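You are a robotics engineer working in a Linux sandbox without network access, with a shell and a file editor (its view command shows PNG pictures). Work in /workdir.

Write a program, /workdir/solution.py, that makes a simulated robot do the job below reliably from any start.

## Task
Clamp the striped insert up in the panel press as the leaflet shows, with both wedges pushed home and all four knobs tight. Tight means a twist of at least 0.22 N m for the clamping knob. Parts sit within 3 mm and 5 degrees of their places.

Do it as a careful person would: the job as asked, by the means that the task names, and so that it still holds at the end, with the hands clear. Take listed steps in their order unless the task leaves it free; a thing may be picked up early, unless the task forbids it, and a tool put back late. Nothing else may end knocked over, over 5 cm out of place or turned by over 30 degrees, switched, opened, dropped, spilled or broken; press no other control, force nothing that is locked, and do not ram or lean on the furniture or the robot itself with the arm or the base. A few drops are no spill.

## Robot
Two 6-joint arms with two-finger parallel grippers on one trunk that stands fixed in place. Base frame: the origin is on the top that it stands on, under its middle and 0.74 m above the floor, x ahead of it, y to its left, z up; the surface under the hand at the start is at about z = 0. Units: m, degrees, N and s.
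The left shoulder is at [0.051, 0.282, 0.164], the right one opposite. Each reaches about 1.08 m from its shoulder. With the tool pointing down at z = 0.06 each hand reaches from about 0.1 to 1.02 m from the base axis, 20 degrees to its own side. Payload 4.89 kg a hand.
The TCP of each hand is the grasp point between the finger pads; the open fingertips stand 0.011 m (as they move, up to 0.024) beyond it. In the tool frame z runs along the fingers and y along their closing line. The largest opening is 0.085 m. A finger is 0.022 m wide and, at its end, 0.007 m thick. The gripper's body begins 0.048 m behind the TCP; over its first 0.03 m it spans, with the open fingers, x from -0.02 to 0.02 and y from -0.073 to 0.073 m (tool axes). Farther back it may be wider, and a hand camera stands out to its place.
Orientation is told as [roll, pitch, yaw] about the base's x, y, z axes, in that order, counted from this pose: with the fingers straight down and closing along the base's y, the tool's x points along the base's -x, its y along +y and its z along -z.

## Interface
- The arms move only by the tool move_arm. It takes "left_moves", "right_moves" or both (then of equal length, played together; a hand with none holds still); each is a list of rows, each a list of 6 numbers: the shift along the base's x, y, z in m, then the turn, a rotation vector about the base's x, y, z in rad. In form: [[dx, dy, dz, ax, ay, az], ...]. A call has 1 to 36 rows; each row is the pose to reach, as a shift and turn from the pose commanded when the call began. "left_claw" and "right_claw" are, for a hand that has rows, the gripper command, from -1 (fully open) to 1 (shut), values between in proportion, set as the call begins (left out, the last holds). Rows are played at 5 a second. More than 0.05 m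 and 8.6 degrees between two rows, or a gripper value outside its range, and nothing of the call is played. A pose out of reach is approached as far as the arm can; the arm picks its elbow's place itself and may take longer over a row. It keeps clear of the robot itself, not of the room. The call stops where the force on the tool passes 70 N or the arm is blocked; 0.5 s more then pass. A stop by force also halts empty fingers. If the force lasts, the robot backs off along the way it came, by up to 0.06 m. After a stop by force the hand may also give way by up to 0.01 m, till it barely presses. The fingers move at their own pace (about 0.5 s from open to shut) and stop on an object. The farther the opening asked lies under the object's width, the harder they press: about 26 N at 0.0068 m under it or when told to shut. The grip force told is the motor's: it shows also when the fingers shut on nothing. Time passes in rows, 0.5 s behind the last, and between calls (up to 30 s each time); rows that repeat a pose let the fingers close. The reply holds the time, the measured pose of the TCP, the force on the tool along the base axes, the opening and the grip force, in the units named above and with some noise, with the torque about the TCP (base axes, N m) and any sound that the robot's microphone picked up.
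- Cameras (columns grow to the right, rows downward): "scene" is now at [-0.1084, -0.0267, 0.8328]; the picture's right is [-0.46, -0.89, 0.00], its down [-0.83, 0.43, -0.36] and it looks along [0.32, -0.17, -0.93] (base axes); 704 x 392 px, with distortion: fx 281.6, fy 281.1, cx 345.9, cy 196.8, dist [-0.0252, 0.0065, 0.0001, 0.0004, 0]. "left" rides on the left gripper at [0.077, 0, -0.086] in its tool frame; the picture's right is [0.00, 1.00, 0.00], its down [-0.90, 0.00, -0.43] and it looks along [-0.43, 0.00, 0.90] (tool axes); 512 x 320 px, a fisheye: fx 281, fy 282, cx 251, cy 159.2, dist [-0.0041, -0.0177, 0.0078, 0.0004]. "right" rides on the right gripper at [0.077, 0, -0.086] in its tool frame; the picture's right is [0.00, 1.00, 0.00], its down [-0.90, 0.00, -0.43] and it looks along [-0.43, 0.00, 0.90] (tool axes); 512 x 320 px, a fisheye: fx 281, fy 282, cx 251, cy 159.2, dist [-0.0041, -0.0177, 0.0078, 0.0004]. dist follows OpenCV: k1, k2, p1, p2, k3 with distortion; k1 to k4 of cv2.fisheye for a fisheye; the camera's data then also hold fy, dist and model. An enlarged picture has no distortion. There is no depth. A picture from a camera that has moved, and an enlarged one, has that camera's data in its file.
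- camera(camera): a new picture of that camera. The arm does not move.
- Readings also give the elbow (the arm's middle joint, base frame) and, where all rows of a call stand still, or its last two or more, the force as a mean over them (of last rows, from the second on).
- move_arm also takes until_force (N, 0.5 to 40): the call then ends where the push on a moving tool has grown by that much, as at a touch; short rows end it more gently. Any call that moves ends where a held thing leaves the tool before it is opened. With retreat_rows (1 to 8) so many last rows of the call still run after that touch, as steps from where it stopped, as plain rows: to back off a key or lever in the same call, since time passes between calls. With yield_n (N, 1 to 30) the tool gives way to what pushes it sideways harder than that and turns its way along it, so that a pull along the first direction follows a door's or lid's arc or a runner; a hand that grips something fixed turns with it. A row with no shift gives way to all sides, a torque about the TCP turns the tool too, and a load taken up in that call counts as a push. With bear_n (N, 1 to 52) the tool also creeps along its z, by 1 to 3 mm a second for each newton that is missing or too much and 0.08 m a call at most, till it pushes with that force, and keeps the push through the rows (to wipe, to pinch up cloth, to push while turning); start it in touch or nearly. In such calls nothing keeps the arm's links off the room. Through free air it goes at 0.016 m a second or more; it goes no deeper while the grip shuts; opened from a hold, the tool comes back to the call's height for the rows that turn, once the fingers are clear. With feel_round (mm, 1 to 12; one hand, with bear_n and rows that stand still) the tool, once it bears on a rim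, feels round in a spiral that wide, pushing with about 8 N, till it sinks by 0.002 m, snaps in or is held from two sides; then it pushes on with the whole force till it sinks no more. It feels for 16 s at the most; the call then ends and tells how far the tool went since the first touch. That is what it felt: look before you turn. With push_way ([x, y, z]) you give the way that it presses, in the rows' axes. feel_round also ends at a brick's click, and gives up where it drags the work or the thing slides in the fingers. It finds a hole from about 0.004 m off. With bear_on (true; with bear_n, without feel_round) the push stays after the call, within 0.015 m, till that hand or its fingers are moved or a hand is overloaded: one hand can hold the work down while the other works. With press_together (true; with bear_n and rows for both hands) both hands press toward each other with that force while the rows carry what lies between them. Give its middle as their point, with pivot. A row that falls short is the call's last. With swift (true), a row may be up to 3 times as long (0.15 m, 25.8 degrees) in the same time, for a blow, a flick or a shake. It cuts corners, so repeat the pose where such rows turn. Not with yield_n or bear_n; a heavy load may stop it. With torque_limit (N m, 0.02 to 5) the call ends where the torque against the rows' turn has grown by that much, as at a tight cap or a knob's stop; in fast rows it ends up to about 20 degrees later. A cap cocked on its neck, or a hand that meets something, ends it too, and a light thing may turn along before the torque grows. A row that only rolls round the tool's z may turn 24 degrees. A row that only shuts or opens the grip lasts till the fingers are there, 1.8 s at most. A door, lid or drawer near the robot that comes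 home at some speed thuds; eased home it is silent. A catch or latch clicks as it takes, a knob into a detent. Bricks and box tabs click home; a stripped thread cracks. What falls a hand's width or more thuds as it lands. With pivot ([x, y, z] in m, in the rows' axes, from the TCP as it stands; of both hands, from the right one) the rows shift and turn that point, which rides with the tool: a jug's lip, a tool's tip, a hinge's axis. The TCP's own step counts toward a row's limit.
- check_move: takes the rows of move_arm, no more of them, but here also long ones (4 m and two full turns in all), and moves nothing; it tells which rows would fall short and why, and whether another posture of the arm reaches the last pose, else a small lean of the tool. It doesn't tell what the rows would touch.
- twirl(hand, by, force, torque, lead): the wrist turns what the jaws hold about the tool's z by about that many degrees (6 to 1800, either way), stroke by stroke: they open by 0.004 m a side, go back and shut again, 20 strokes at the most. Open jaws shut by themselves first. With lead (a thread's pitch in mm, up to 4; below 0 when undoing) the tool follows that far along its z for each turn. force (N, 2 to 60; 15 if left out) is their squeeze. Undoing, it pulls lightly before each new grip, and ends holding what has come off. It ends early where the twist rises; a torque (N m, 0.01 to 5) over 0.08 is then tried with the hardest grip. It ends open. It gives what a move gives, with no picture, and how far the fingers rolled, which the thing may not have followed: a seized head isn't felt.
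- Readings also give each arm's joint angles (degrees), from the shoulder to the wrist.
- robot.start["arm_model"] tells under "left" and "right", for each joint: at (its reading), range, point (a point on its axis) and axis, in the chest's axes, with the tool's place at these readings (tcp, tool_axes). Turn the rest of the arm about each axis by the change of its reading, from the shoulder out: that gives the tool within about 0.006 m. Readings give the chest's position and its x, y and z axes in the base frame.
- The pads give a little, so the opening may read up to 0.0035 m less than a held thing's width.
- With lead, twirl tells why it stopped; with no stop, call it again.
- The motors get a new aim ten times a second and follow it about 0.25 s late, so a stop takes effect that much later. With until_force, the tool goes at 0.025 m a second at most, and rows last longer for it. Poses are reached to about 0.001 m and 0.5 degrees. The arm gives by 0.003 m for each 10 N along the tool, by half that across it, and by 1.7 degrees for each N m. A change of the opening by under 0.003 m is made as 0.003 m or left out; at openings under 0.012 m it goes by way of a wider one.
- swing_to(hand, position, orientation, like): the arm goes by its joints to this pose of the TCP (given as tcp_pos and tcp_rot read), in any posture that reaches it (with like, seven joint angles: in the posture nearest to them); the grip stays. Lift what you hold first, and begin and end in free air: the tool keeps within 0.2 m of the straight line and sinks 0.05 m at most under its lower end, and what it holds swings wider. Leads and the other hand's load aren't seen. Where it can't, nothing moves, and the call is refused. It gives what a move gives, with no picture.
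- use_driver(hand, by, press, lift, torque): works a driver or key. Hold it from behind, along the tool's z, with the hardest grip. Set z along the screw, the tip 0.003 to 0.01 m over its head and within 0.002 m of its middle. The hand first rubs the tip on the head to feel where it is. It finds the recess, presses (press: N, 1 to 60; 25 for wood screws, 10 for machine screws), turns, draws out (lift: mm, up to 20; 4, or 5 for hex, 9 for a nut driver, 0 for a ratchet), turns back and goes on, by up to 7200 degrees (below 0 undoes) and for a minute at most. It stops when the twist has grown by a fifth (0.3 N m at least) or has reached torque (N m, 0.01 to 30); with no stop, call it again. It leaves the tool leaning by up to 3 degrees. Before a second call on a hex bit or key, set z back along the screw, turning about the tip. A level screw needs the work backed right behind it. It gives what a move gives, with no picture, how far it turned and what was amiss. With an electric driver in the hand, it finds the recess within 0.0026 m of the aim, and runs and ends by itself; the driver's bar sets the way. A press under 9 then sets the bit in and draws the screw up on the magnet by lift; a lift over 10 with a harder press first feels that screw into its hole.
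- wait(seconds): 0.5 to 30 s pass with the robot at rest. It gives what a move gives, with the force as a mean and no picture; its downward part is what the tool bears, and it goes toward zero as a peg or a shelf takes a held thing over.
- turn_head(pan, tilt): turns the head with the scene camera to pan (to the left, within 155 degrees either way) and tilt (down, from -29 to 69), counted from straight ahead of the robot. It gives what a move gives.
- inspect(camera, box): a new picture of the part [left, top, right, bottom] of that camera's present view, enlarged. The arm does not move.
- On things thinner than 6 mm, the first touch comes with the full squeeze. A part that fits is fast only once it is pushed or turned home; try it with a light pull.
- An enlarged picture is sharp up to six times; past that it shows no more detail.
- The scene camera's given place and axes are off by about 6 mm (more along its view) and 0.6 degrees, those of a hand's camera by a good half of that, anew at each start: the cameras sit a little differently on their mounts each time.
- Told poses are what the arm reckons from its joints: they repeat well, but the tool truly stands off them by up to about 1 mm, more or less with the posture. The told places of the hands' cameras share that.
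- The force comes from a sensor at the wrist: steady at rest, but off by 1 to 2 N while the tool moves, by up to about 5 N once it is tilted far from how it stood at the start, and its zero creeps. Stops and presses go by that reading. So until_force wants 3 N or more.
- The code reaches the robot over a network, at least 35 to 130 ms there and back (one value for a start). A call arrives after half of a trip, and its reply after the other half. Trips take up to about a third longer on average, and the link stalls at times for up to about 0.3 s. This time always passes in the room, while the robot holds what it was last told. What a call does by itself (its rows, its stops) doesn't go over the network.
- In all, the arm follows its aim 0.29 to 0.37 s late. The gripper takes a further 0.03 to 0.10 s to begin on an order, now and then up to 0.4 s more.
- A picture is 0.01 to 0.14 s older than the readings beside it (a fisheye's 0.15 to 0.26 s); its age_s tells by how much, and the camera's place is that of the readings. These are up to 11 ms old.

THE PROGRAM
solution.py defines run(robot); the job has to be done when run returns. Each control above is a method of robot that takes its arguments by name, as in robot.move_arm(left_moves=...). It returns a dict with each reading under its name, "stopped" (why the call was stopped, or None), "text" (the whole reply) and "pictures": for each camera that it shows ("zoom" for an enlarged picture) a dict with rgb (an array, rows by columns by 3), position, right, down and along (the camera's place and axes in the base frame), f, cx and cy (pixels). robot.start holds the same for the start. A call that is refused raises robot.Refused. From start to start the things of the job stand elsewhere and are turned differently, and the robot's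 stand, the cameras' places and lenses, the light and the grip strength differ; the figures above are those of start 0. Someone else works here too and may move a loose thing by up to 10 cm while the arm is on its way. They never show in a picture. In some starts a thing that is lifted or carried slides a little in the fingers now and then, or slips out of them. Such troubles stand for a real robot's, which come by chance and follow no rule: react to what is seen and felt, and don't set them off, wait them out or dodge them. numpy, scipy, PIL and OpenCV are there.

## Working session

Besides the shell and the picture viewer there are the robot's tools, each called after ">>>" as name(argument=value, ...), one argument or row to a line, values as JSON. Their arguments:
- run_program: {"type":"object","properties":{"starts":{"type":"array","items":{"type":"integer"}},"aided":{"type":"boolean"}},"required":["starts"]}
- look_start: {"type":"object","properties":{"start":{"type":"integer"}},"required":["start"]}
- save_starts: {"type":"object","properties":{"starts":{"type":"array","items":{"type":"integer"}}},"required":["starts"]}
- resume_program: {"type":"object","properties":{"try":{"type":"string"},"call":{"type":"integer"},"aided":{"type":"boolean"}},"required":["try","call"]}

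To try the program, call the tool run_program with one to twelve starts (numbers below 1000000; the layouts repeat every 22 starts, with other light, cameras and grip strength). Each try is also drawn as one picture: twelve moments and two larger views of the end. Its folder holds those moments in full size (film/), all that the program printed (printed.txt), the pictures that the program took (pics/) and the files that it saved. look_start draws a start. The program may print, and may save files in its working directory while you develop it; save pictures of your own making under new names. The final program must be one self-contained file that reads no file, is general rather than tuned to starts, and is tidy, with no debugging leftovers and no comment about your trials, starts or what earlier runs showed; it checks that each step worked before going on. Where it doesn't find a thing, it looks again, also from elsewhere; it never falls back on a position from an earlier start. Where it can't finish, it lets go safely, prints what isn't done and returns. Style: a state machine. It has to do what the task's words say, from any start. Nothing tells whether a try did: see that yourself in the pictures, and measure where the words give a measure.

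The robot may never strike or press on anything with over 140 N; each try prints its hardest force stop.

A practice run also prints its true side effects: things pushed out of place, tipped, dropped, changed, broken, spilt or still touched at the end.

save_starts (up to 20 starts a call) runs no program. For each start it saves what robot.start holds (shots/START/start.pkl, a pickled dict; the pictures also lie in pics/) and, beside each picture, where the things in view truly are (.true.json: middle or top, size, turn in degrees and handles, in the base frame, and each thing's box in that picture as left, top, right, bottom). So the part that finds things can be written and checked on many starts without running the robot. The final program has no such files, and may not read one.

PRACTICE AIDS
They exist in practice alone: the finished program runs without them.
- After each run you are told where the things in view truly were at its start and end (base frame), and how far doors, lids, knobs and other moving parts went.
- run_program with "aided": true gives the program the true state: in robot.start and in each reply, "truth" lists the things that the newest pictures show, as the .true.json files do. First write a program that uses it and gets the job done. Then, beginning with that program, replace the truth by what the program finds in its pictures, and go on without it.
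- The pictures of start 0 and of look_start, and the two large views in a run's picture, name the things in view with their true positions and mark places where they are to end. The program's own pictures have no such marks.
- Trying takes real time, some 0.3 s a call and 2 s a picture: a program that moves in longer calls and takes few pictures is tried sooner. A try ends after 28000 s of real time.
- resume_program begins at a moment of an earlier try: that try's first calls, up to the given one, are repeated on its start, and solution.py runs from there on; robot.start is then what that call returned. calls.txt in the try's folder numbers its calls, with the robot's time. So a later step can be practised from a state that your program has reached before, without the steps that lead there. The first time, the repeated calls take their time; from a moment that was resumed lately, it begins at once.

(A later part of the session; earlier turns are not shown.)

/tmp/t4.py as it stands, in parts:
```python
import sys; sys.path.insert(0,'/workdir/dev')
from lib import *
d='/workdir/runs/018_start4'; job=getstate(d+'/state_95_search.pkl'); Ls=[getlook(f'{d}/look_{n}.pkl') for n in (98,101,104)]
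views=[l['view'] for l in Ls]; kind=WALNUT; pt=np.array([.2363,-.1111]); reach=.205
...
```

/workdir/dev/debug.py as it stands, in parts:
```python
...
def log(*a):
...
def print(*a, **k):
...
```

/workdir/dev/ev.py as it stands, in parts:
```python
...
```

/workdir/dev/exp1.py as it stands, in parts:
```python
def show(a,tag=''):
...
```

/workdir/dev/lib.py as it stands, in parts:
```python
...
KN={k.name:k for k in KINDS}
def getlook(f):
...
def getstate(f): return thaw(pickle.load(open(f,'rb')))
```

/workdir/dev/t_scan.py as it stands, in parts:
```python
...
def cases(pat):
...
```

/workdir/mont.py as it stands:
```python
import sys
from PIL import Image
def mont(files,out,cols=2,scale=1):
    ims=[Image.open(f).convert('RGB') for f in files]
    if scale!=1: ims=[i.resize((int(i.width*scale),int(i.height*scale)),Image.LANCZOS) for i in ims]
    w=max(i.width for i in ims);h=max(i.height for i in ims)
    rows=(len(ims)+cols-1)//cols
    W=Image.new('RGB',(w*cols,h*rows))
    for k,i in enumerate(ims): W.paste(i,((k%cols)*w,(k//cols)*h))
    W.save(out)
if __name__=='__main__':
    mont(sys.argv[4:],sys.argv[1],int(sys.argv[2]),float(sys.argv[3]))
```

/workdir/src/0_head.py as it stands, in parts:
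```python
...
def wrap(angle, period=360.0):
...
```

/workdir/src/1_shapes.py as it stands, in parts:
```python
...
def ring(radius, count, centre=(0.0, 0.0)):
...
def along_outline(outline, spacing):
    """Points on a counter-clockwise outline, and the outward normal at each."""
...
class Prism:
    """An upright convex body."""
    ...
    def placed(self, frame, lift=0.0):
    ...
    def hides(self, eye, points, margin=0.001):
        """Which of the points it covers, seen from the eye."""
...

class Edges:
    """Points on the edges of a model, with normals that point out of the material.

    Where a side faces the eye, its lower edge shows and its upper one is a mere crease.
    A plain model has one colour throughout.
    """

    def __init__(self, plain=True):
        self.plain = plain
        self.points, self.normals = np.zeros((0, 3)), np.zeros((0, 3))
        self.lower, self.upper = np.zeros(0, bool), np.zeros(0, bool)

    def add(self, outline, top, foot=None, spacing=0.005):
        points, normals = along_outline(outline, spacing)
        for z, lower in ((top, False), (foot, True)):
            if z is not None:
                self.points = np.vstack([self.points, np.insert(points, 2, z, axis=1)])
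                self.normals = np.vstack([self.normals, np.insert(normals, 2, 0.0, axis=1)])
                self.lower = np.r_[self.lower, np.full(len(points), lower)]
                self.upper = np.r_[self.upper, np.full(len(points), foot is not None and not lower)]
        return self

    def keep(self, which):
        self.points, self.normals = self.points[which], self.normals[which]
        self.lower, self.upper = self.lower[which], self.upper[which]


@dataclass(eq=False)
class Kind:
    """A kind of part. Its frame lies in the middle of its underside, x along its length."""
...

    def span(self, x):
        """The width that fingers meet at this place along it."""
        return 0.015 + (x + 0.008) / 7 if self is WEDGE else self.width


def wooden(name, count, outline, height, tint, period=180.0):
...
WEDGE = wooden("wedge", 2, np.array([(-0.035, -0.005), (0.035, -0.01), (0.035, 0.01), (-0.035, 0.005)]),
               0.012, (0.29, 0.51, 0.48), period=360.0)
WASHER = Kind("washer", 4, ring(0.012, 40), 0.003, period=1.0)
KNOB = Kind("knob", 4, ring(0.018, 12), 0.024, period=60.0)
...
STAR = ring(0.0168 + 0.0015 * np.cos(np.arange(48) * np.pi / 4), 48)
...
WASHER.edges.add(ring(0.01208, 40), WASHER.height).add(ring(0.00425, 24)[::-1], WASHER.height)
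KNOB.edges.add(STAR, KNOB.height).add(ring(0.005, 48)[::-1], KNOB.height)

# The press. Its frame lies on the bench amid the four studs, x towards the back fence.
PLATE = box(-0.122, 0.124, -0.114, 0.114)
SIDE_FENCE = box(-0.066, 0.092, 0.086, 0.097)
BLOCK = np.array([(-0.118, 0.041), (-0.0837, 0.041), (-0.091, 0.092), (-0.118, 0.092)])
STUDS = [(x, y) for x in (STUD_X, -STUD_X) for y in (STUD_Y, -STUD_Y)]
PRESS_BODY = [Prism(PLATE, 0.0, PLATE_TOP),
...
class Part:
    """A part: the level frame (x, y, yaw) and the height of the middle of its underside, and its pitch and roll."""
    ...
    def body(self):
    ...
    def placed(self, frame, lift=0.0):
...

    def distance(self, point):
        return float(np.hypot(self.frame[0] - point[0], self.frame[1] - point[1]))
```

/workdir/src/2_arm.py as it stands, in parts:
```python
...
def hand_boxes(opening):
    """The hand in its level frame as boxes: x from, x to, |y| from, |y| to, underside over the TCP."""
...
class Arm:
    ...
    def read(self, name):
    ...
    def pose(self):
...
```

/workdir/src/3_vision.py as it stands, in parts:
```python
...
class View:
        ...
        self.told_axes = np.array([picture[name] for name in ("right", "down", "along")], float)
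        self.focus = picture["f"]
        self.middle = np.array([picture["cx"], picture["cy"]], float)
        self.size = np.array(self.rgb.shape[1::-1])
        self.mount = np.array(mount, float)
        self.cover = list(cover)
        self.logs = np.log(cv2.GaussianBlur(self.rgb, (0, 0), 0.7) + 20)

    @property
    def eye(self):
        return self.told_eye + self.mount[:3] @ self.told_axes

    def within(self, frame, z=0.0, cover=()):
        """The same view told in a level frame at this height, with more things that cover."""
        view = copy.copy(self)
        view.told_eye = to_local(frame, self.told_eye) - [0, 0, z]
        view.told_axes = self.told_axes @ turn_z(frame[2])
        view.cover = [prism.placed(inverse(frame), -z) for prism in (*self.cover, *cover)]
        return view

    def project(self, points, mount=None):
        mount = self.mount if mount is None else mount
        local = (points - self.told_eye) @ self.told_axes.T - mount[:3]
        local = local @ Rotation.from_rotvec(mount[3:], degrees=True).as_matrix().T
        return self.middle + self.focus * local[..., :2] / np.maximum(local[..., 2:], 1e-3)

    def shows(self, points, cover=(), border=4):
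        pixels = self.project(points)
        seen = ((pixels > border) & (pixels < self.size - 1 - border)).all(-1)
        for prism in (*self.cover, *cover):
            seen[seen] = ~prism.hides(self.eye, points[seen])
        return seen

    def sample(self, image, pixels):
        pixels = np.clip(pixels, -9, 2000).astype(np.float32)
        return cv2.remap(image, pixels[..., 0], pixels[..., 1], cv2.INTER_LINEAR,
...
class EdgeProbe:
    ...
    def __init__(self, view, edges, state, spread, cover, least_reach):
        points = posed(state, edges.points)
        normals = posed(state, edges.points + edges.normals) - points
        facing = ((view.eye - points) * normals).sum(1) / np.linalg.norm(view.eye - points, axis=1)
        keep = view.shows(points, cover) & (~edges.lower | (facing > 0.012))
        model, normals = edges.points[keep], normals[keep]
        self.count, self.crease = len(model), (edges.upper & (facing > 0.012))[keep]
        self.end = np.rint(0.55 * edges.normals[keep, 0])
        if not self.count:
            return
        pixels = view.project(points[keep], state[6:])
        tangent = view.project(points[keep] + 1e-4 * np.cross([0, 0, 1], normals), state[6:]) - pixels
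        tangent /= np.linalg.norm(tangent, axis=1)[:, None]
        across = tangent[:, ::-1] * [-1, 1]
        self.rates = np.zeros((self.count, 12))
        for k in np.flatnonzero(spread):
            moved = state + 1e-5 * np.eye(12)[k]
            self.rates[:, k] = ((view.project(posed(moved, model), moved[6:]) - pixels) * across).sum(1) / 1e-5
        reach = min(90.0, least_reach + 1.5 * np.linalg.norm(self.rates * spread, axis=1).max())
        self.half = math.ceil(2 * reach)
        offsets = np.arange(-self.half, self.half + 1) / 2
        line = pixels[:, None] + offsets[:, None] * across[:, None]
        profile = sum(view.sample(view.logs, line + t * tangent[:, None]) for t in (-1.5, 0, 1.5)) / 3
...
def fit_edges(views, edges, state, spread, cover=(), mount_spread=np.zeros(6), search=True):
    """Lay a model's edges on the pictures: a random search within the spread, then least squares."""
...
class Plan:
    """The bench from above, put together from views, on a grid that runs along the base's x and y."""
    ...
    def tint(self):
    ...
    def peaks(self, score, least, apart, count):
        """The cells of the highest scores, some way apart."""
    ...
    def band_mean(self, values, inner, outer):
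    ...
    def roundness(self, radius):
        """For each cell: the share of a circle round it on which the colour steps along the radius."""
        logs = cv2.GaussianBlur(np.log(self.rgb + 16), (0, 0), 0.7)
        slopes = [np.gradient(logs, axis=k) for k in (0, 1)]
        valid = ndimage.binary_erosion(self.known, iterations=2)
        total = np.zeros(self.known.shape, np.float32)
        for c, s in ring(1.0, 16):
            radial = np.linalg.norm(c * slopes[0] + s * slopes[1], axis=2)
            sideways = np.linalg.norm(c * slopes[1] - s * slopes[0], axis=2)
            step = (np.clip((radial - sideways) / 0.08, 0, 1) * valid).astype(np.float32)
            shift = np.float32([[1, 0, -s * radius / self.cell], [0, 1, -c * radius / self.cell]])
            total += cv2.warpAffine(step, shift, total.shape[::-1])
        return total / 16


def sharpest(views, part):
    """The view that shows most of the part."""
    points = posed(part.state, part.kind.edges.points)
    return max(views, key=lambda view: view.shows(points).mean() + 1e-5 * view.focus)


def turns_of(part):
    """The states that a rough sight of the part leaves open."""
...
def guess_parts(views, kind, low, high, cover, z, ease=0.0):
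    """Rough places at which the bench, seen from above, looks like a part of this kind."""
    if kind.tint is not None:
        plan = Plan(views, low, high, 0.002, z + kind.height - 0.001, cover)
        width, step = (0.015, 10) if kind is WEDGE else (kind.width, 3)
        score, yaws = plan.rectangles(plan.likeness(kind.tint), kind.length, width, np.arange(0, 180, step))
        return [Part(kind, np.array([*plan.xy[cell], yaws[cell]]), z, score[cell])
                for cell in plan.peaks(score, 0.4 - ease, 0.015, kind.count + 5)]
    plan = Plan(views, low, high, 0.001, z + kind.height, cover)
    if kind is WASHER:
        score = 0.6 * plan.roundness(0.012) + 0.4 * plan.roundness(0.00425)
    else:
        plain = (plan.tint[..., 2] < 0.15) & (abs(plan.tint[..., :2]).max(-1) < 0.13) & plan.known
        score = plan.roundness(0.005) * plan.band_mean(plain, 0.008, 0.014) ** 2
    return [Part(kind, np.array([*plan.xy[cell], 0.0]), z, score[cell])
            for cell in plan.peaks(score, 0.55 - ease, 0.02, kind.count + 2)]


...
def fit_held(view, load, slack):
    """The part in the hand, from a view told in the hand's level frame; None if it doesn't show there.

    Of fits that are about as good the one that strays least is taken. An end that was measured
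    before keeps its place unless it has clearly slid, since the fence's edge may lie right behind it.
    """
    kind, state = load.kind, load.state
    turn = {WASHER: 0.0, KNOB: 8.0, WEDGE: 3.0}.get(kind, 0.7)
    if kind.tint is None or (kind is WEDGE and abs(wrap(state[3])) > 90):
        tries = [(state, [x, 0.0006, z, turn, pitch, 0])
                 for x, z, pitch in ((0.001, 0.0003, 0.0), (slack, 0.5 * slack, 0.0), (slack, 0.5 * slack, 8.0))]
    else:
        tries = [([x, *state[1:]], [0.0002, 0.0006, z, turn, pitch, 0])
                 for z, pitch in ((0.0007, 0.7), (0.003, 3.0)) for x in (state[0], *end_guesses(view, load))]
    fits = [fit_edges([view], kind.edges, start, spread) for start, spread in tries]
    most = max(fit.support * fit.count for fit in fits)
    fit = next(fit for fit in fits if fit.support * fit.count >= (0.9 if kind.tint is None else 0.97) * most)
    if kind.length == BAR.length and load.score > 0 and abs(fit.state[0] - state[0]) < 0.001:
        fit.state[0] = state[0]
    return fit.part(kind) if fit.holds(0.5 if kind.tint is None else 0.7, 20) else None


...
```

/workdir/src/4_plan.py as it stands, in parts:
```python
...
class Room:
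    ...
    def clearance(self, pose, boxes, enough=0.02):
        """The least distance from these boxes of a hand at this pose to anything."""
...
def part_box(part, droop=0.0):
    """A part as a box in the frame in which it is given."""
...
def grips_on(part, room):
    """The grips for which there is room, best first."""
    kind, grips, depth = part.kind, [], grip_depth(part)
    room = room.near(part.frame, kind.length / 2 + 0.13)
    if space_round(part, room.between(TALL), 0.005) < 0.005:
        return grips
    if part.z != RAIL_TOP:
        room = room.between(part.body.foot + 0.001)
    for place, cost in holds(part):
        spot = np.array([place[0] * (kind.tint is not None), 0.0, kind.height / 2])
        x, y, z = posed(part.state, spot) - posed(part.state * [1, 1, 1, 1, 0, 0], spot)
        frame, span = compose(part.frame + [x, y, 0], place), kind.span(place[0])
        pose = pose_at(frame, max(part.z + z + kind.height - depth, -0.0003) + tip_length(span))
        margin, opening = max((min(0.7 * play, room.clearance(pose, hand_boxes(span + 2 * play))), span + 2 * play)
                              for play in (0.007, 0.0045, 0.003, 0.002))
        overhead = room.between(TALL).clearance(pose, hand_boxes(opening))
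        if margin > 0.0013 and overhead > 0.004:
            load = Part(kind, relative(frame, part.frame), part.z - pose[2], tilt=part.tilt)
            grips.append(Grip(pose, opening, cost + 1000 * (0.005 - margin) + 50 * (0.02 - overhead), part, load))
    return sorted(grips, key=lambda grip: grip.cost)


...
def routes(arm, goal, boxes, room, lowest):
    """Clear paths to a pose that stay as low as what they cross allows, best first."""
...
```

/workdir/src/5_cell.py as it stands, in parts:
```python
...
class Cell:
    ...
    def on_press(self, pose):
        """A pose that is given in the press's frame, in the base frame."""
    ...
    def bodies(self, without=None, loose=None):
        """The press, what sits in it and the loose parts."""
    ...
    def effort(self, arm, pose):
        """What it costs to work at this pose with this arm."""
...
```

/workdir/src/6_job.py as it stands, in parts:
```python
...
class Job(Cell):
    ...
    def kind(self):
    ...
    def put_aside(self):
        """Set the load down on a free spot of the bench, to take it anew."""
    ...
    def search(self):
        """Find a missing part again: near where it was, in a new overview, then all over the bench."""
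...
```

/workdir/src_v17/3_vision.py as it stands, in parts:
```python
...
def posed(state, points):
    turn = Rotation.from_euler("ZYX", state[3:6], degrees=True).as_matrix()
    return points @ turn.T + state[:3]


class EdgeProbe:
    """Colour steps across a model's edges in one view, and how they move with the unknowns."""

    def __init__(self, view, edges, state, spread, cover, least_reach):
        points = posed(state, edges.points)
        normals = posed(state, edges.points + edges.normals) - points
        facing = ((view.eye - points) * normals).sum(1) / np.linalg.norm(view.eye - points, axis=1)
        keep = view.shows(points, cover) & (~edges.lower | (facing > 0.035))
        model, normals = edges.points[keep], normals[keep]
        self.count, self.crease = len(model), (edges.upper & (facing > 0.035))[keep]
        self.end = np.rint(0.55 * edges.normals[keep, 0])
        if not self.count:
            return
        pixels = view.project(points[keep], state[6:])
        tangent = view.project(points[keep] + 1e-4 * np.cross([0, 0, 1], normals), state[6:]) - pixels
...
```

View /tmp/a.png

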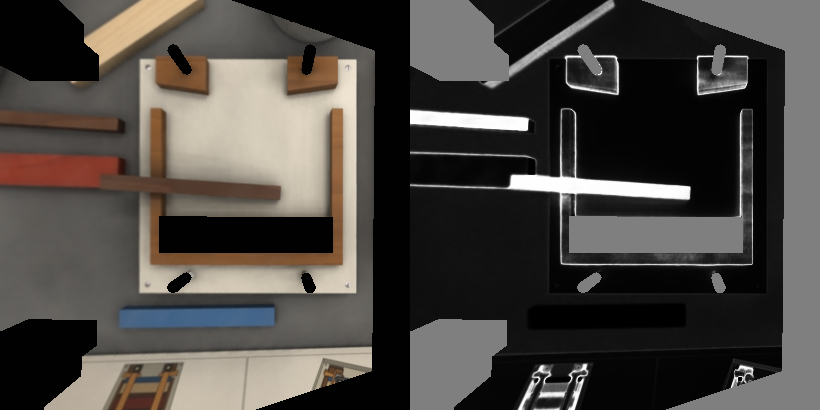

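View /tmp/b.png

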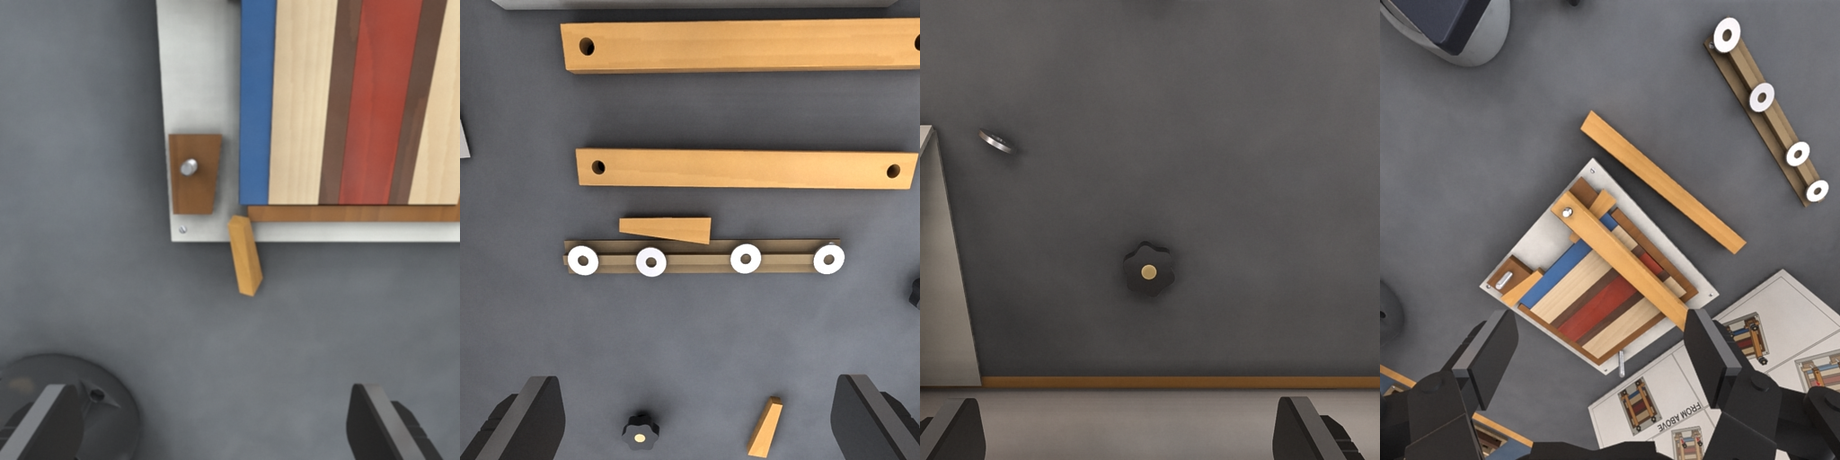

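```bash
cd /workdir && cat >> /tmp/t4.py <<'E'
print()
for v in views:
    for g in guess_parts([v],kind,pt-reach,pt+reach,cover,.032,ease=.2)[:1]:
        f=fit_edges([v],kind.edges,g.state+[0,0,0,0,6,0],[.003,.003,.0003,2,6,1],cover); print(g.frame,f.state,round(f.support,2),round(f.ends,2))
E
python3 /tmp/t4.py | tail -3; python3 - <<'E'
import glob,json
print(sorted(glob.glob('/workdir/runs/018_start4/pics/*'))[40:60])
E
```

```text
[ 0.2193 -0.1241 87.    ] [ 0.2187 -0.1219  0.032  86.5182  5.2803  0.479 ] 1.0 1.0
[ 0.2153 -0.1221 90.    ] [ 0.2145 -0.1206  0.032  88.8378  5.856  -0.0226] 0.98 1.0
[ 0.2113 -0.1221 90.    ] [ 0.2115 -0.1204  0.032  89.8523  5.7597 -0.9678] 0.99 1.0
['/workdir/runs/018_start4/pics/078_zoom.json', '/workdir/runs/018_start4/pics/078_zoom.png', '/workdir/runs/018_start4/pics/080_zoom.json', '/workdir/runs/018_start4/pics/080_zoom.png', '/workdir/runs/018_start4/pics/093_zoom.json', '/workdir/runs/018_start4/pics/093_zoom.png', '/workdir/runs/018_start4/pics/101_zoom.json', '/workdir/runs/018_start4/pics/101_zoom.png', '/workdir/runs/018_start4/pics/107_zoom.json', '/workdir/runs/018_start4/pics/107_zoom.png', '/workdir/runs/018_start4/pics/117_zoom.json', '/workdir/runs/018_start4/pics/117_zoom.png', '/workdir/runs/018_start4/pics/120_zoom.json', '/workdir/runs/018_start4/pics/120_zoom.png', '/workdir/runs/018_start4/pics/124_zoom.json', '/workdir/runs/018_start4/pics/124_zoom.png', '/workdir/runs/018_start4/pics/133_zoom.json', '/workdir/runs/018_start4/pics/133_zoom.png', '/workdir/runs/018_start4/pics/142_zoom.json', '/workdir/runs/018_start4/pics/142_zoom.png']
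```

```bash
cd /workdir
python3 dev/ev.py 018 16 14 6 "doesn't show" | cut -c1-170; cat > /tmp/t16.py <<'E'
import sys; sys.path.insert(0,'/workdir/dev')
from lib import *
import glob,re
f=sorted(glob.glob('/workdir/runs/018_start16/state_*put_aside.pkl'),key=lambda f:int(re.search(r'state_(\d+)',f)[1]))[0]
job=getstate(f); print(f,job.load.state,job.arm.aim,job.arm.hand, part_box(job.load))
arm, load, room = job.arm, job.load, job.room()
boxes = np.vstack([hand_boxes(arm.width + 0.014), part_box(load)])
poses = [job.on_press((x, y, -load.z, wrap(arm.aim[3] - job.press[2]) + turn)) for turn in (0, 90, -90) for x in np.arange(-0.26, 0.25, 0.03) for y in np.arange(-0.36, 0.37, 0.03)]
costs = [min(3.0, max(job.effort(other, pose) for other in job.arms)) + job.effort(arm, pose) + 2 * np.linalg.norm(pose[:2] - arm.aim[:2]) - 150 * room.clearance(pose, boxes, 0.03) for pose in poses]
for i in np.argsort(costs)[:8]: print(poses[i],round(costs[i],2),round(room.clearance(poses[i],boxes),4),len(routes(arm,poses[i]+[0,0,.045,0],job.boxes(),room,0.034-load.body.foot)))
E
python3 /tmp/t16.py
```

```text
----- 16
 fit fit_held d [-0.28 0.19 0.11 -0.17 0.37 0. ] sup 1.0 55
 fit fit_held d [-0.21 0.2 0.77 -0.16 1.03 0. ] sup 1.0 55
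 fit fit_held d [-0.15 0.2 0.24 -0.17 0.48 0. ] sup 1.0 55
 fit fit_held d [-0.2 0.2 0.62 -0.17 0.87 0. ] sup 1.0 55
== carry maple stave call 232 t 396 cpu 61
 # 234 l 29 [ 0.2011 -0.059 0.077 -89.893 ] err [ 0.5 -0.4 1.6] [0.0, -0.2] F [-0.2 2.1 3.4] w 0.0338 
== seat maple stave call 234 t 403 cpu 61
 # 235 inspect {'left', [143, 0, 360, 249]}
 fit fit_held d [ 0.07 0.85 0.14 -0.68 -0.19 0. ] sup 0.32 69
 fit fit_held d [-0. 0.36 0.08 0.05 0.03 0. ] sup 0.19 62
 fit fit_held d [-0.09 0.58 0. -0.15 0.05 0. ] sup 0.3 56
 fit fit_held d [ 0. 0.21 2.79 -0.11 -3.07 0. ] sup 0.34 65
 fit fit_held d [0.13 0.22 4.8 0.08 1.54 0. ] sup 0.45 60
 fit fit_held d [-0.05 0.75 0.89 -0.47 2.66 0. ] sup 0.32 60
seat: the maple stave doesn't show in the hand as it should
== recover maple stave call 235 t 403 cpu 61
 # 237 l 3 [ 0.2016 -0.0595 0.0985 -89.6 ] err [-0.3 0.4 -1.6] [0.0, 0.3] F [ 0. 0.6 -1.4] w 0.0338 
== put_aside maple stave call 237 t 406 cpu 61
 # 238 check ["row 16, 17, 18 (row 16: the arm would meet the robot's body; short by 0.021 m and 0.0 de
 # 239 check ["row 26, 27 (row 26: the arm would meet the robot's body; short by 0.019 m and 0.0 degree
 # 240 check ["row 27, 28 (row 27: the arm would meet the robot's body; short by 0.019 m and 0.0 degree
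/workdir/runs/018_start16/state_237_put_aside.pkl [   0.0107    0.0002   -0.027  -180.1761   20.        0.    ] [  0.2013  -0.0591   0.0969 -89.6   ] left [[-0.0743  0.0958  0.      0.0175 -0.0561]]
[-0.0057 -0.1294  0.027   0.4   ] -3.23 0.02 1
[   0.0243   -0.1295    0.027  -179.6   ] -3.07 0.02 6
[  -0.0057   -0.1294    0.027  -179.6   ] -3.06 0.02 4
[-0.0058 -0.1594  0.027   0.4   ] -2.74 0.02 2
[ -0.0058  -0.1594   0.027  -89.6   ] -2.57 0.02 0
[  -0.0058   -0.1594    0.027  -179.6   ] -2.51 0.02 6
[  0.0242  -0.1595   0.027  -89.6   ] -2.45 0.02 2
[   0.0242   -0.1595    0.027  -179.6   ] -2.31 0.02 6
```

```bash
cd /workdir && grep -E "scan pressure|truth|dropped at" runs/018_start11/log.txt | sed -n '13,15p' | cut -c1-250; python3 dev/ev.py 018 18 9 0 "wedge isn't" | sed -n 1,10p | cut -c1-250;  python3 dev/ev.py 018 18 12 0 "padauk stave doesn't" | cut -c1-170; python3 dev/ev.py 018 2 4 0 "drawn clear" | cut -c1-170
```

```text
   truth [([0.233, -0.12, 0.03], 90.0, 0, [0.024, 0.036])]
   scan pressure bar [ 0.234  -0.1205] found [(array([ 0.2338, -0.1207,  0.024 , 89.8601,  0.    ,  0.    ]), np.float64(0.98))]
   truth [([0.233, -0.12, 0.03], 90.0, 0, [0.024, 0.036])]
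----- 18
== close_in wedge call 413 t 691 cpu 118
 # 415 r 6 [ 0.3288 0.1309 0.0685 86.2803] 0.012 err [-0. 0.2 -0. ] [-0.2, -0.3] F [ 0.9 -0.1 1.4] w 0.0115 
== draw_clear wedge call 415 t 694 cpu 119
 # 416 r 11 [ 0.3288 0.1309 0.0365 86.2803] {uf 6.0} err [0.5 0.8 2. ] [-0.2, -0.4] F [ 0.7 -0.5 5.5] w 0.0115 
 # 417 r 4 [ 0.3228 0.1256 0.0365 86.2803] {'bear_n': 8.0} err [ 1.1 0.5 -0.1] [-0.3, -0.5] F [2.3 1.1 5.6] w 0.0112 
 # 418 r 8 [ 0.3239 0.1261 0.115 86.2 ] err [-1.2 -0.9 -1.9] [0.2, 0.1] F [ 0.6 -0.6 0.7] w 0.0115 
== approach wedge call 418 t 700 cpu 119
 # 420 r 15 [ 0.3003 0.1302 0.1147 176.2803] 0.0254 err [0.2 1. 0.1] [0.3, 0.2] F [ 0.7 -0.5 0.7] w 0.0256 
 # 421 inspect {'right', [153, 11, 346, 198]}
----- 18
 fit fit_held d [-0.06 -0.01 -0.28 -0.01 0.2 0. ] sup 1.0 54
 fit fit_held d [-0.12 -0.05 0.76 -0.04 -0.76 0. ] sup 0.8 54
 fit fit_held d [-0.21 -0.04 0.46 -0.04 -0.52 0. ] sup 1.0 42
 fit press_in d [ 0. 0.3 0. -0.04 0. 0. ] sup 1.0 66
 # 177 r 3 [ 0.2992 -0.1468 0.0707 89.851 ] err [-0.4 0. 0.1] [0.0, -0.1] F [0.3 0.4 0.2] w 0.0339 
 # 178 r 7 [ 0.2997 -0.1469 0.0507 89.851 ] {uf 6.0} err [-0.4 0.5 11.2] [0.0, -0.1] F [0.4 0.2 1.5] w 0.0 stopped in row 6 (right hand): the held thing left the tool
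 # 179 r 10 [ 0.2997 -0.1494 0.0604 89.851 ] {uf 20.0} err [0.2 1. 1.6] [0.0, -0.1] F [0. 0.1 1.4] w 0.0 stopped in row 10 (right hand): the held thing left the tool
 # 180 r 1 [ 0.2997 -0.1469 0.0604 89.851 ] err [ 0.4 -0.7 1.5] [-0.1, 0.0] F [-0.5 -2.8 6.3] w 0.0 
 # 181 r 4 [ 0.2997 -0.1469 0.0507 89.851 ] {uf 6.0} err [ 0.5 -0.3 11.3] [-0.1, -0.1] F [0.8 0. 1.4] w 0.0 stopped in row 3 (right hand): F
 # 182 r 13 [ 0.2996 -0.1504 0.0605 89.851 ] {uf 20.0} err [-0.4 1.7 1.3] [-0.2, -0.3] F [1.8 3.2 5.9] w 0.0 
 # 183 r 1 [ 0.2997 -0.1469 0.0605 89.851 ] err [ 0.1 -0.3 1.4] [-0.1, 0.0] F [ 0.1 -3.5 6.7] w 0.0 
 # 184 r 4 [ 0.2997 -0.1469 0.0507 89.851 ] {uf 6.0} err [ 0.2 -0.3 11.3] [0.0, -0.1] F [ 0.9 -0.1 1.2] w 0.0 stopped in row 3 (right hand): F
seat: the padauk stave doesn't go down
----- 2
== close_in wedge call 349 t 594 cpu 95
 # 351 r 7 [ 0.2299 0.0682 0.0766 -21.2018] 0.012 err [0.4 0. 0.4] [0.2, 0.1] F [-0.6 -0.4 0.2] w 0.0122 
== draw_clear wedge call 351 t 599 cpu 97
 # 352 r 11 [ 0.2299 0.0682 0.0446 -21.2018] {uf 6.0} err [ 0.4 -0.4 6.9] [0.2, 0.2] F [-0.6 -0.2 1.2] w 0.0122 stopped in row 11 (right hand): F
draw_clear: the wedge can't be drawn clear
----- 2
== close_in wedge call 366 t 628 cpu 112
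 # 368 r 7 [ 0.2346 0.0658 0.0765 -22.15 ] 0.012 err [-0.1 0.1 -0.6] [-0.4, -0.1] F [-0.4 -0.2 -0.2] w 0.0122 
== draw_clear wedge call 368 t 632 cpu 114
 # 369 r 11 [ 0.2346 0.0658 0.0445 -22.15 ] {uf 6.0} err [0.1 0.5 7. ] [-0.3, 0.0] F [-0.6 -0.2 1. ] w 0.0122 stopped in row 11 (right hand): F
draw_clear: the wedge can't be drawn clear
```

```bash
cd /workdir && grep -n "wedge isn't" -B4 runs/018_start18/log.txt | grep -E "inspect|scan" | cut -c1-200 | head -5; grep -E "scan wedge" -A1 runs/018_start18/log.txt | sed -n '4,12p' | cut -c1-260; python3 dev/show.py /tmp/b.png 3 0.9 018_start16:232 018_start16:235 018_start18:421
```

```text
860-   # 421 inspect {'camera': 'right', 'box': [153, 11, 346, 198]}
939-   # 435 inspect {'camera': 'right', 'box': [161, 52, 339, 219]}
1017-   # 449 inspect {'camera': 'right', 'box': [162, 50, 341, 217]}
1095-   # 463 inspect {'camera': 'right', 'box': [161, 51, 340, 218]}
1173-   # 477 inspect {'camera': 'right', 'box': [161, 51, 339, 219]}
   scan wedge [0.3232 0.1306] found [(array([  0.3253,   0.133 ,   0.0002, 177.6533,   0.4903, -19.8747]), np.float64(0.97))]
   truth [([0.326, 0.129, 0.006], 178.0, 0, [0.0, 0.012]), ([0.233, 0.338, 0.006], 78.0, 0, [0.0, 0.012])]
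--
   scan wedge [0.3253 0.133 ] found [(array([  0.3256,   0.1329,  -0.    , 177.6148,   0.6811, -19.0812]), np.float64(0.98))]
   truth [([0.326, 0.129, 0.006], 178.0, 0, [0.0, 0.012]), ([0.233, 0.338, 0.006], 78.0, 0, [0.0, 0.012])]
--
   scan wedge [0.3256 0.1329] found [(array([  0.3255,   0.1331,   0.0002, 177.555 ,   0.4186, -19.9531]), np.float64(0.98))]
   truth [([0.326, 0.129, 0.006], 178.0, 0, [0.0, 0.012]), ([0.233, 0.338, 0.006], 78.0, 0, [0.0, 0.012])]
--
```

View /tmp/b.png

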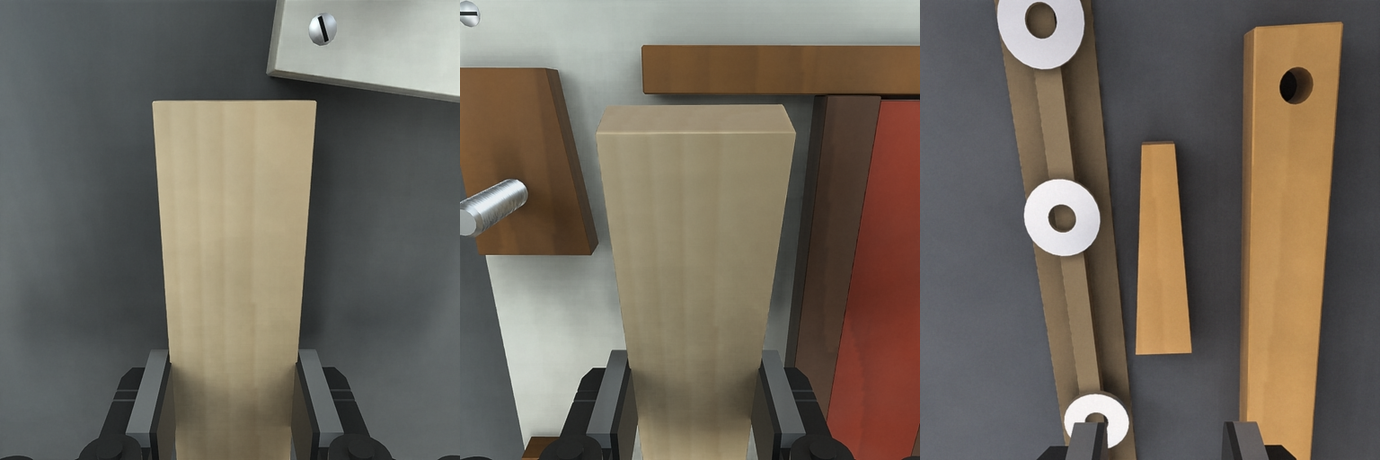

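```bash
cd /workdir && python3 mont.py /tmp/b.png 2 1 shots/{0,5,10,13}/pics/*scene.png
```

```text
(no output)
```

View /tmp/b.png

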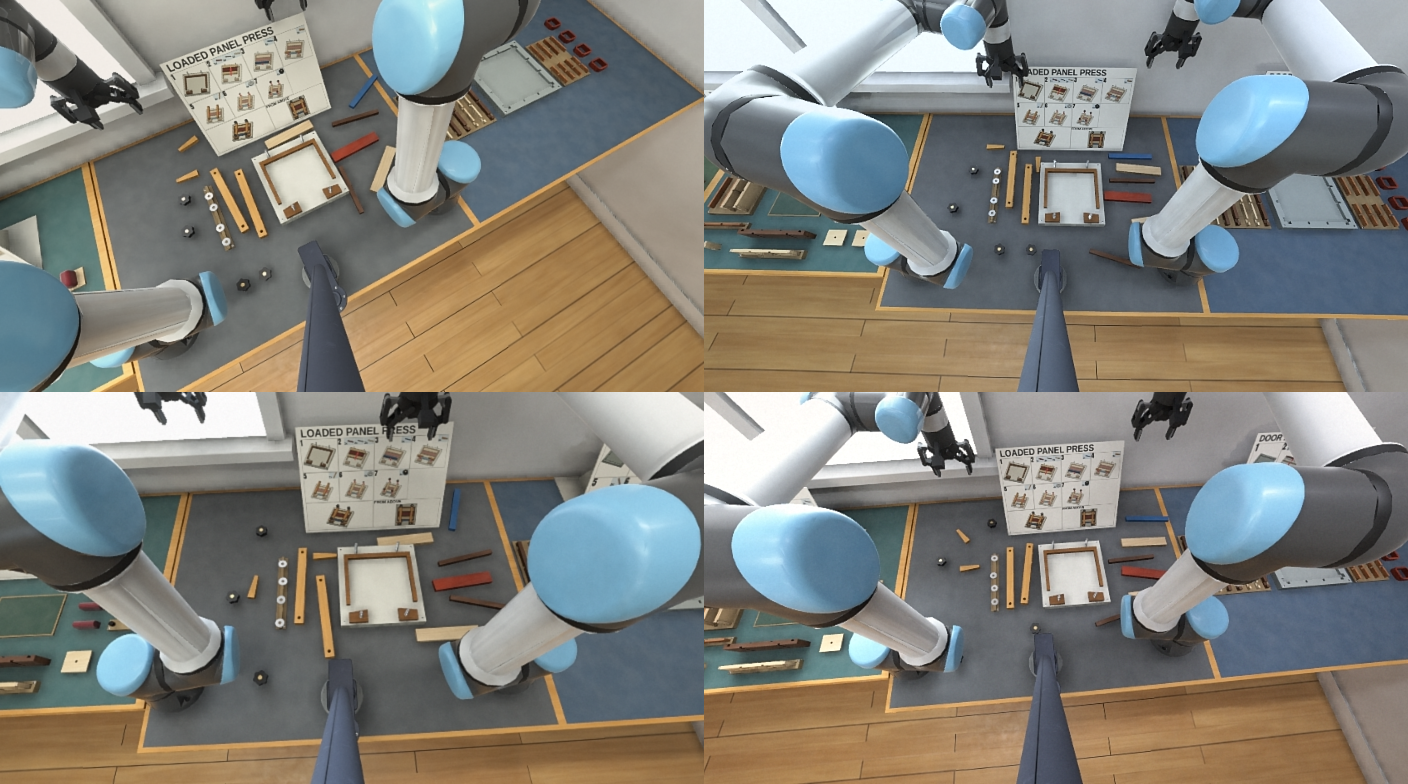

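```bash
cd /workdir && cp -r src src_v18 && python3 - <<'E'
def sub(path, old, new, count=1):
    s=open(path).read()
    assert s.count(old)>=1, (path, old)
    open(path,'w').write(s.replace(old,new,count))
def between(path, a, b, new):
    s=open(path).read(); i=s.index(a); j=s.index(b,i)
    open(path,'w').write(s[:i]+new+s[j:])
p='src/1_shapes.py'
between(p,'class Edges:','@dataclass(eq=False)\nclass Kind','''class Edges:
    """Points on the edges of a model, with level normals that point out of the material.

    A solid edge is a mere crease where both of its faces show. A plain model has one colour throughout.
    The screen is a body of the model that may hide its other edges.
    """

    def __init__(self, plain=True, screen=None):
        self.plain, self.screen = plain, screen
        self.points, self.normals = np.zeros((0, 3)), np.zeros((0, 3))
        self.lower, self.solid = np.zeros(0, bool), np.zeros(0, bool)

    def add(self, outline, top, foot=None, spacing=0.005):
        points, normals = along_outline(outline, spacing)
        for z, lower in ((top, False), (foot, True)):
            if z is not None:
                self.points = np.vstack([self.points, np.insert(points, 2, z, axis=1)])
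                self.normals = np.vstack([self.normals, np.insert(normals, 2, 0.0, axis=1)])
                self.lower = np.r_[self.lower, np.full(len(points), lower)]
                self.solid = np.r_[self.solid, np.full(len(points), None not in (top, foot))]
        return self

    def keep(self, which):
        self.points, self.normals = self.points[which], self.normals[which]
        self.lower, self.solid = self.lower[which], self.solid[which]


''')
sub(p,'''    @property
    def length(self):''','''    @property
    def round(self):
        return self.tint is None

    @property
    def waist(self):
        """The height of its middle; of a knob, that of its head's."""
        return self.height - 0.006 if self is KNOB else self.height / 2

    @property
    def length(self):''')
sub(p,'''KNOB.edges.add(STAR, KNOB.height).add(ring(0.005, 48)[::-1], KNOB.height)
''','''KNOB.edges.add(STAR, KNOB.height).add(ring(0.005, 48)[::-1], KNOB.height)
ALL_ROUND = {
    WASHER: Edges(plain=False).add(ring(0.01208, 40), WASHER.height, 0.0)
    .add(ring(0.00425, 12)[::-1], WASHER.height).add(ring(0.00425, 12)[::-1], None, 0.0),
    KNOB: Edges(plain=False, screen=Prism(ring(0.016, 12), 0.012, KNOB.height)).add(STAR, KNOB.height, 0.012)
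    .add(ring(0.0085, 24), 0.012, 0.0).add(ring(0.005, 24)[::-1], KNOB.height).add(ring(0.004, 16)[::-1], None, 0.0)}
''')
between(p,'''    @property
    def body(self):''','''    @property
    def state(self):''','''    @property
    def body(self):
        kind = self.kind
        outline = ring(kind.length / 2, 12) if kind.round else kind.outline
        if not any(self.tilt):
            return Prism(outline, 0.0, kind.height).placed(self.frame, self.z)
        layers = [(outline, kind.height), (outline, 0.0)]
        if kind is KNOB:
            layers[1:] = [(outline, 0.012), (outline / 2, 0.0)]
        corners = posed(self.state, np.vstack([np.insert(layer, 2, z, axis=1) for layer, z in layers]))
        hull = cv2.convexHull(np.rint(1e4 * corners[:, :2]).astype(np.int32))[:, 0] / 1e4
        return Prism(hull, corners[:, 2].min(), corners[:, 2].max())

''')
sub(p,'''    @property
    def astray(self):''','''    @property
    def middle(self):
        return posed(self.state, np.array([0.0, 0.0, self.kind.waist]))

    @property
    def up(self):
        """The way its top faces."""
        return (self.middle - self.state[:3]) / self.kind.waist

    @property
    def tumbled(self):
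        """Whether it would not come to rest on its underside."""
        return self.up[2] < (0.85 if self.kind is KNOB else 0.7)

    @property
    def edges(self):
        return ALL_ROUND.get(self.kind, self.kind.edges) if self.tumbled else self.kind.edges

    @property
    def astray(self):''')
sub(p,'''    def span(self, x):
        """The width that fingers meet at this place along it."""
        return 0.015 + (x + 0.008) / 7 if self is WEDGE else self.width

''','')
sub(p,'''    def distance(self, point):''','''    def turned(self, yaw, pitch, roll):
        """The same part turned about its middle to these angles."""
        x, y, z = self.middle - posed(np.array([0, 0, 0, yaw, pitch, roll]), np.array([0.0, 0.0, self.kind.waist]))
        return Part(self.kind, np.array([x, y, yaw]), z, self.score, (pitch, roll))

    def span(self, x):
        """The width that fingers meet at this place along it."""
        if self.tumbled and not self.kind.round:
            return self.kind.height
        return 0.015 + (x + 0.008) / 7 if self.kind is WEDGE else self.kind.width

    def distance(self, point):''')

p='src/3_vision.py'
between(p,'''        points = posed(state, edges.points)
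        normals = posed(state, edges.points + edges.normals) - points''','''        self.rates = np.zeros''','''        turn = Rotation.from_euler("ZYX", state[3:6], degrees=True).as_matrix()
        points, eye = posed(state, edges.points), (view.eye - state[:3]) @ turn
        sight = (eye - edges.points) / np.linalg.norm(eye - edges.points, axis=1)[:, None]
        face_shows = (sight[:, 2] > 0) != edges.lower
        side_shows = ((sight * edges.normals).sum(1) > 0.012) & edges.solid
        keep = view.shows(points, cover) & (face_shows | side_shows)
        if edges.screen:
            keep &= ~edges.screen.hides(eye, edges.points, -0.0007)
        model, normals = edges.points[keep], edges.normals[keep] @ turn.T
        self.count, self.crease = len(model), (face_shows & side_shows)[keep]
        self.end = np.rint(0.55 * edges.normals[keep, 0])
        if not self.count:
            return
        pixels = view.project(points[keep], state[6:])
        tangent = view.project(points[keep] + 1e-4 * np.cross(turn[:, 2], normals), state[6:]) - pixels
        tangent /= np.linalg.norm(tangent, axis=1)[:, None]
        across = tangent[:, ::-1] * [-1, 1] * np.copysign(1.0, sight[keep, 2:])
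''')
sub(p,'''        return total / 16
''','''        return total / 16

    def clutter(self, radius):
        """For each cell: how much more the grey changes within this radius than round about."""
        shade = cv2.GaussianBlur(np.log(self.rgb[..., 1] + 16), (0, 0), 0.7)
        grey = abs(self.tint[..., :2]).max(-1) < 0.15
        changes = np.clip(np.hypot(*np.gradient(shade)) / 0.05, 0, 1) ** 2 * grey
        changes *= ndimage.binary_erosion(self.known, iterations=2)
        return self.band_mean(changes, 0.0, radius) - self.band_mean(changes, radius + 0.005, radius + 0.012)
''')
E
grep -n "tint is None\|tint is not None\|\.span(\|\.upper" src/*.py dev/*.py | cut -c1-140; sed -i 's/\.tint is None/.round/g' src/[3-6]*.py; sed -i 's/if kind.tint is not None:/if not kind.round:/; s/(kind.tint is not None)/(not kind.round)/' src/[3-6]*.py
cat > /tmp/tc.py <<'E'
import sys; sys.path.insert(0,'/workdir/dev')
from t_scan import *
C=cases('018_start*')
ims=[]
for c in C:
    d,st,name,pt,looks,tr=c
    bad=[t for t in tr if t[2]>45 and name in('knob','washer') and np.hypot(*(pt-t[0][:2]))<.14 and not(name=='washer' and t[2]>130)]
    if not bad: continue
    kind=KN[name]; job=getstate(st); Ls=[getlook(f'{d}/look_{n}.pkl') for n in looks]; views=[l['view'] for l in Ls]; job.press=Ls[0]['press']
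    reach=.12+kind.length/2; cover=job.bodies(loose=[])+job.shades
    print(d[-11:],looks,bad)
    G=[]
    for z in (.012,.024,.036,.05,.07):
        plans=[Plan([v],pt-reach,pt+reach,.001,z,cover) for v in views]
        sc=np.mean([p.clutter(kind.length/2) for p in plans],axis=0)
        G+=[(round(float(sc[c]),2),np.round([*plans[0].xy[c],z],3).tolist()) for c in plans[0].peaks(sc,.05,.025,4)]
    print('    ',sorted(G,reverse=True)[:7])
E
python3 /tmp/tc.py
```

```text
src/1_shapes.py:99:        return self.tint is None
src/3_vision.py:320:    if kind.tint is not None:
src/3_vision.py:398:    if kind.tint is None or (kind is WEDGE and abs(wrap(state[3])) > 90):
src/3_vision.py:406:    fit = next(fit for fit in fits if fit.support * fit.count >= (0.9 if kind.tint is None else 0.97) * most)
src/3_vision.py:409:    return fit.part(kind) if fit.holds(0.5 if kind.tint is None else 0.7, 20) else None
src/4_plan.py:68:    if kind.tint is None:
src/4_plan.py:96:        spot = np.array([place[0] * (kind.tint is not None), 0.0, kind.height / 2])
src/4_plan.py:98:        frame, span = compose(part.frame + [x, y, 0], place), kind.span(place[0])
src/6_job.py:92:        period = 15.0 if load.kind.tint is None else load.kind.period
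src/6_job.py:215:        if self.kind.tint is None:
dev/t_round.py:7:        if ld is None or ld.kind.tint is not None: prior=None; continue
/018_start1 ['660', '663', '666'] [([0.509, 0.182, 0.011], -121.0, 90, [-0.005, 0.028])]
     [(0.59, [0.51, 0.183, 0.012]), (0.56, [0.509, 0.187, 0.024]), (0.52, [0.508, 0.191, 0.036]), (0.42, [0.507, 0.196, 0.05]), (0.39, [0.577, 0.276, 0.012]), (0.37, [0.573, 0.277, 0.024]), (0.36, [0.512, 0.155, 0.036])]
/018_start1 ['824', '827', '830'] [([0.509, 0.182, 0.011], -121.0, 90, [-0.005, 0.028])]
     [(0.65, [0.588, 0.261, 0.012]), (0.65, [0.51, 0.177, 0.012]), (0.63, [0.508, 0.173, 0.024]), (0.57, [0.506, 0.168, 0.036]), (0.55, [0.577, 0.243, 0.036]), (0.5, [0.569, 0.234, 0.05]), (0.48, [0.502, 0.163, 0.05])]
018_start13 ['736', '739', '742'] [([0.272, -0.104, 0.05], 90.0, 180, [0.038, 0.062])]
     [(0.51, [0.269, -0.104, 0.05]), (0.46, [0.257, -0.105, 0.07]), (0.4, [0.118, 0.009, 0.024]), (0.4, [0.116, 0.013, 0.012]), (0.38, [0.119, 0.001, 0.036]), (0.36, [0.12, -0.004, 0.05]), (0.33, [0.123, -0.014, 0.07])]
018_start13 ['855', '858', '861'] [([0.38, -0.151, 0.055], -130.0, 90, [0.03, 0.081])]
     [(0.55, [0.373, -0.145, 0.05]), (0.45, [0.378, -0.153, 0.07]), (0.33, [0.289, -0.118, 0.07]), (0.31, [0.273, -0.105, 0.05]), (0.3, [0.284, -0.233, 0.05]), (0.29, [0.375, -0.234, 0.036]), (0.29, [0.338, -0.233, 0.036])]
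018_start13 ['873', '876', '879'] [([0.38, -0.151, 0.055], -130.0, 90, [0.03, 0.081])]
     [(0.51, [0.272, -0.103, 0.05]), (0.45, [0.268, -0.11, 0.07]), (0.37, [0.391, -0.151, 0.05]), (0.34, [0.378, -0.153, 0.07]), (0.32, [0.408, -0.148, 0.036]), (0.29, [0.197, -0.173, 0.07]), (0.28, [0.4, -0.093, 0.05])]
018_start15 ['788', '791', '794'] [([0.256, -0.526, 0.014], -91.0, 50, [-0.011, 0.039])]
     [(0.36, [0.253, -0.524, 0.024]), (0.35, [0.254, -0.523, 0.012]), (0.34, [0.251, -0.521, 0.036]), (0.32, [0.248, -0.521, 0.05]), (0.27, [0.245, -0.519, 0.07]), (0.16, [0.189, -0.551, 0.012]), (0.13, [0.417, -0.551, 0.012])]
```

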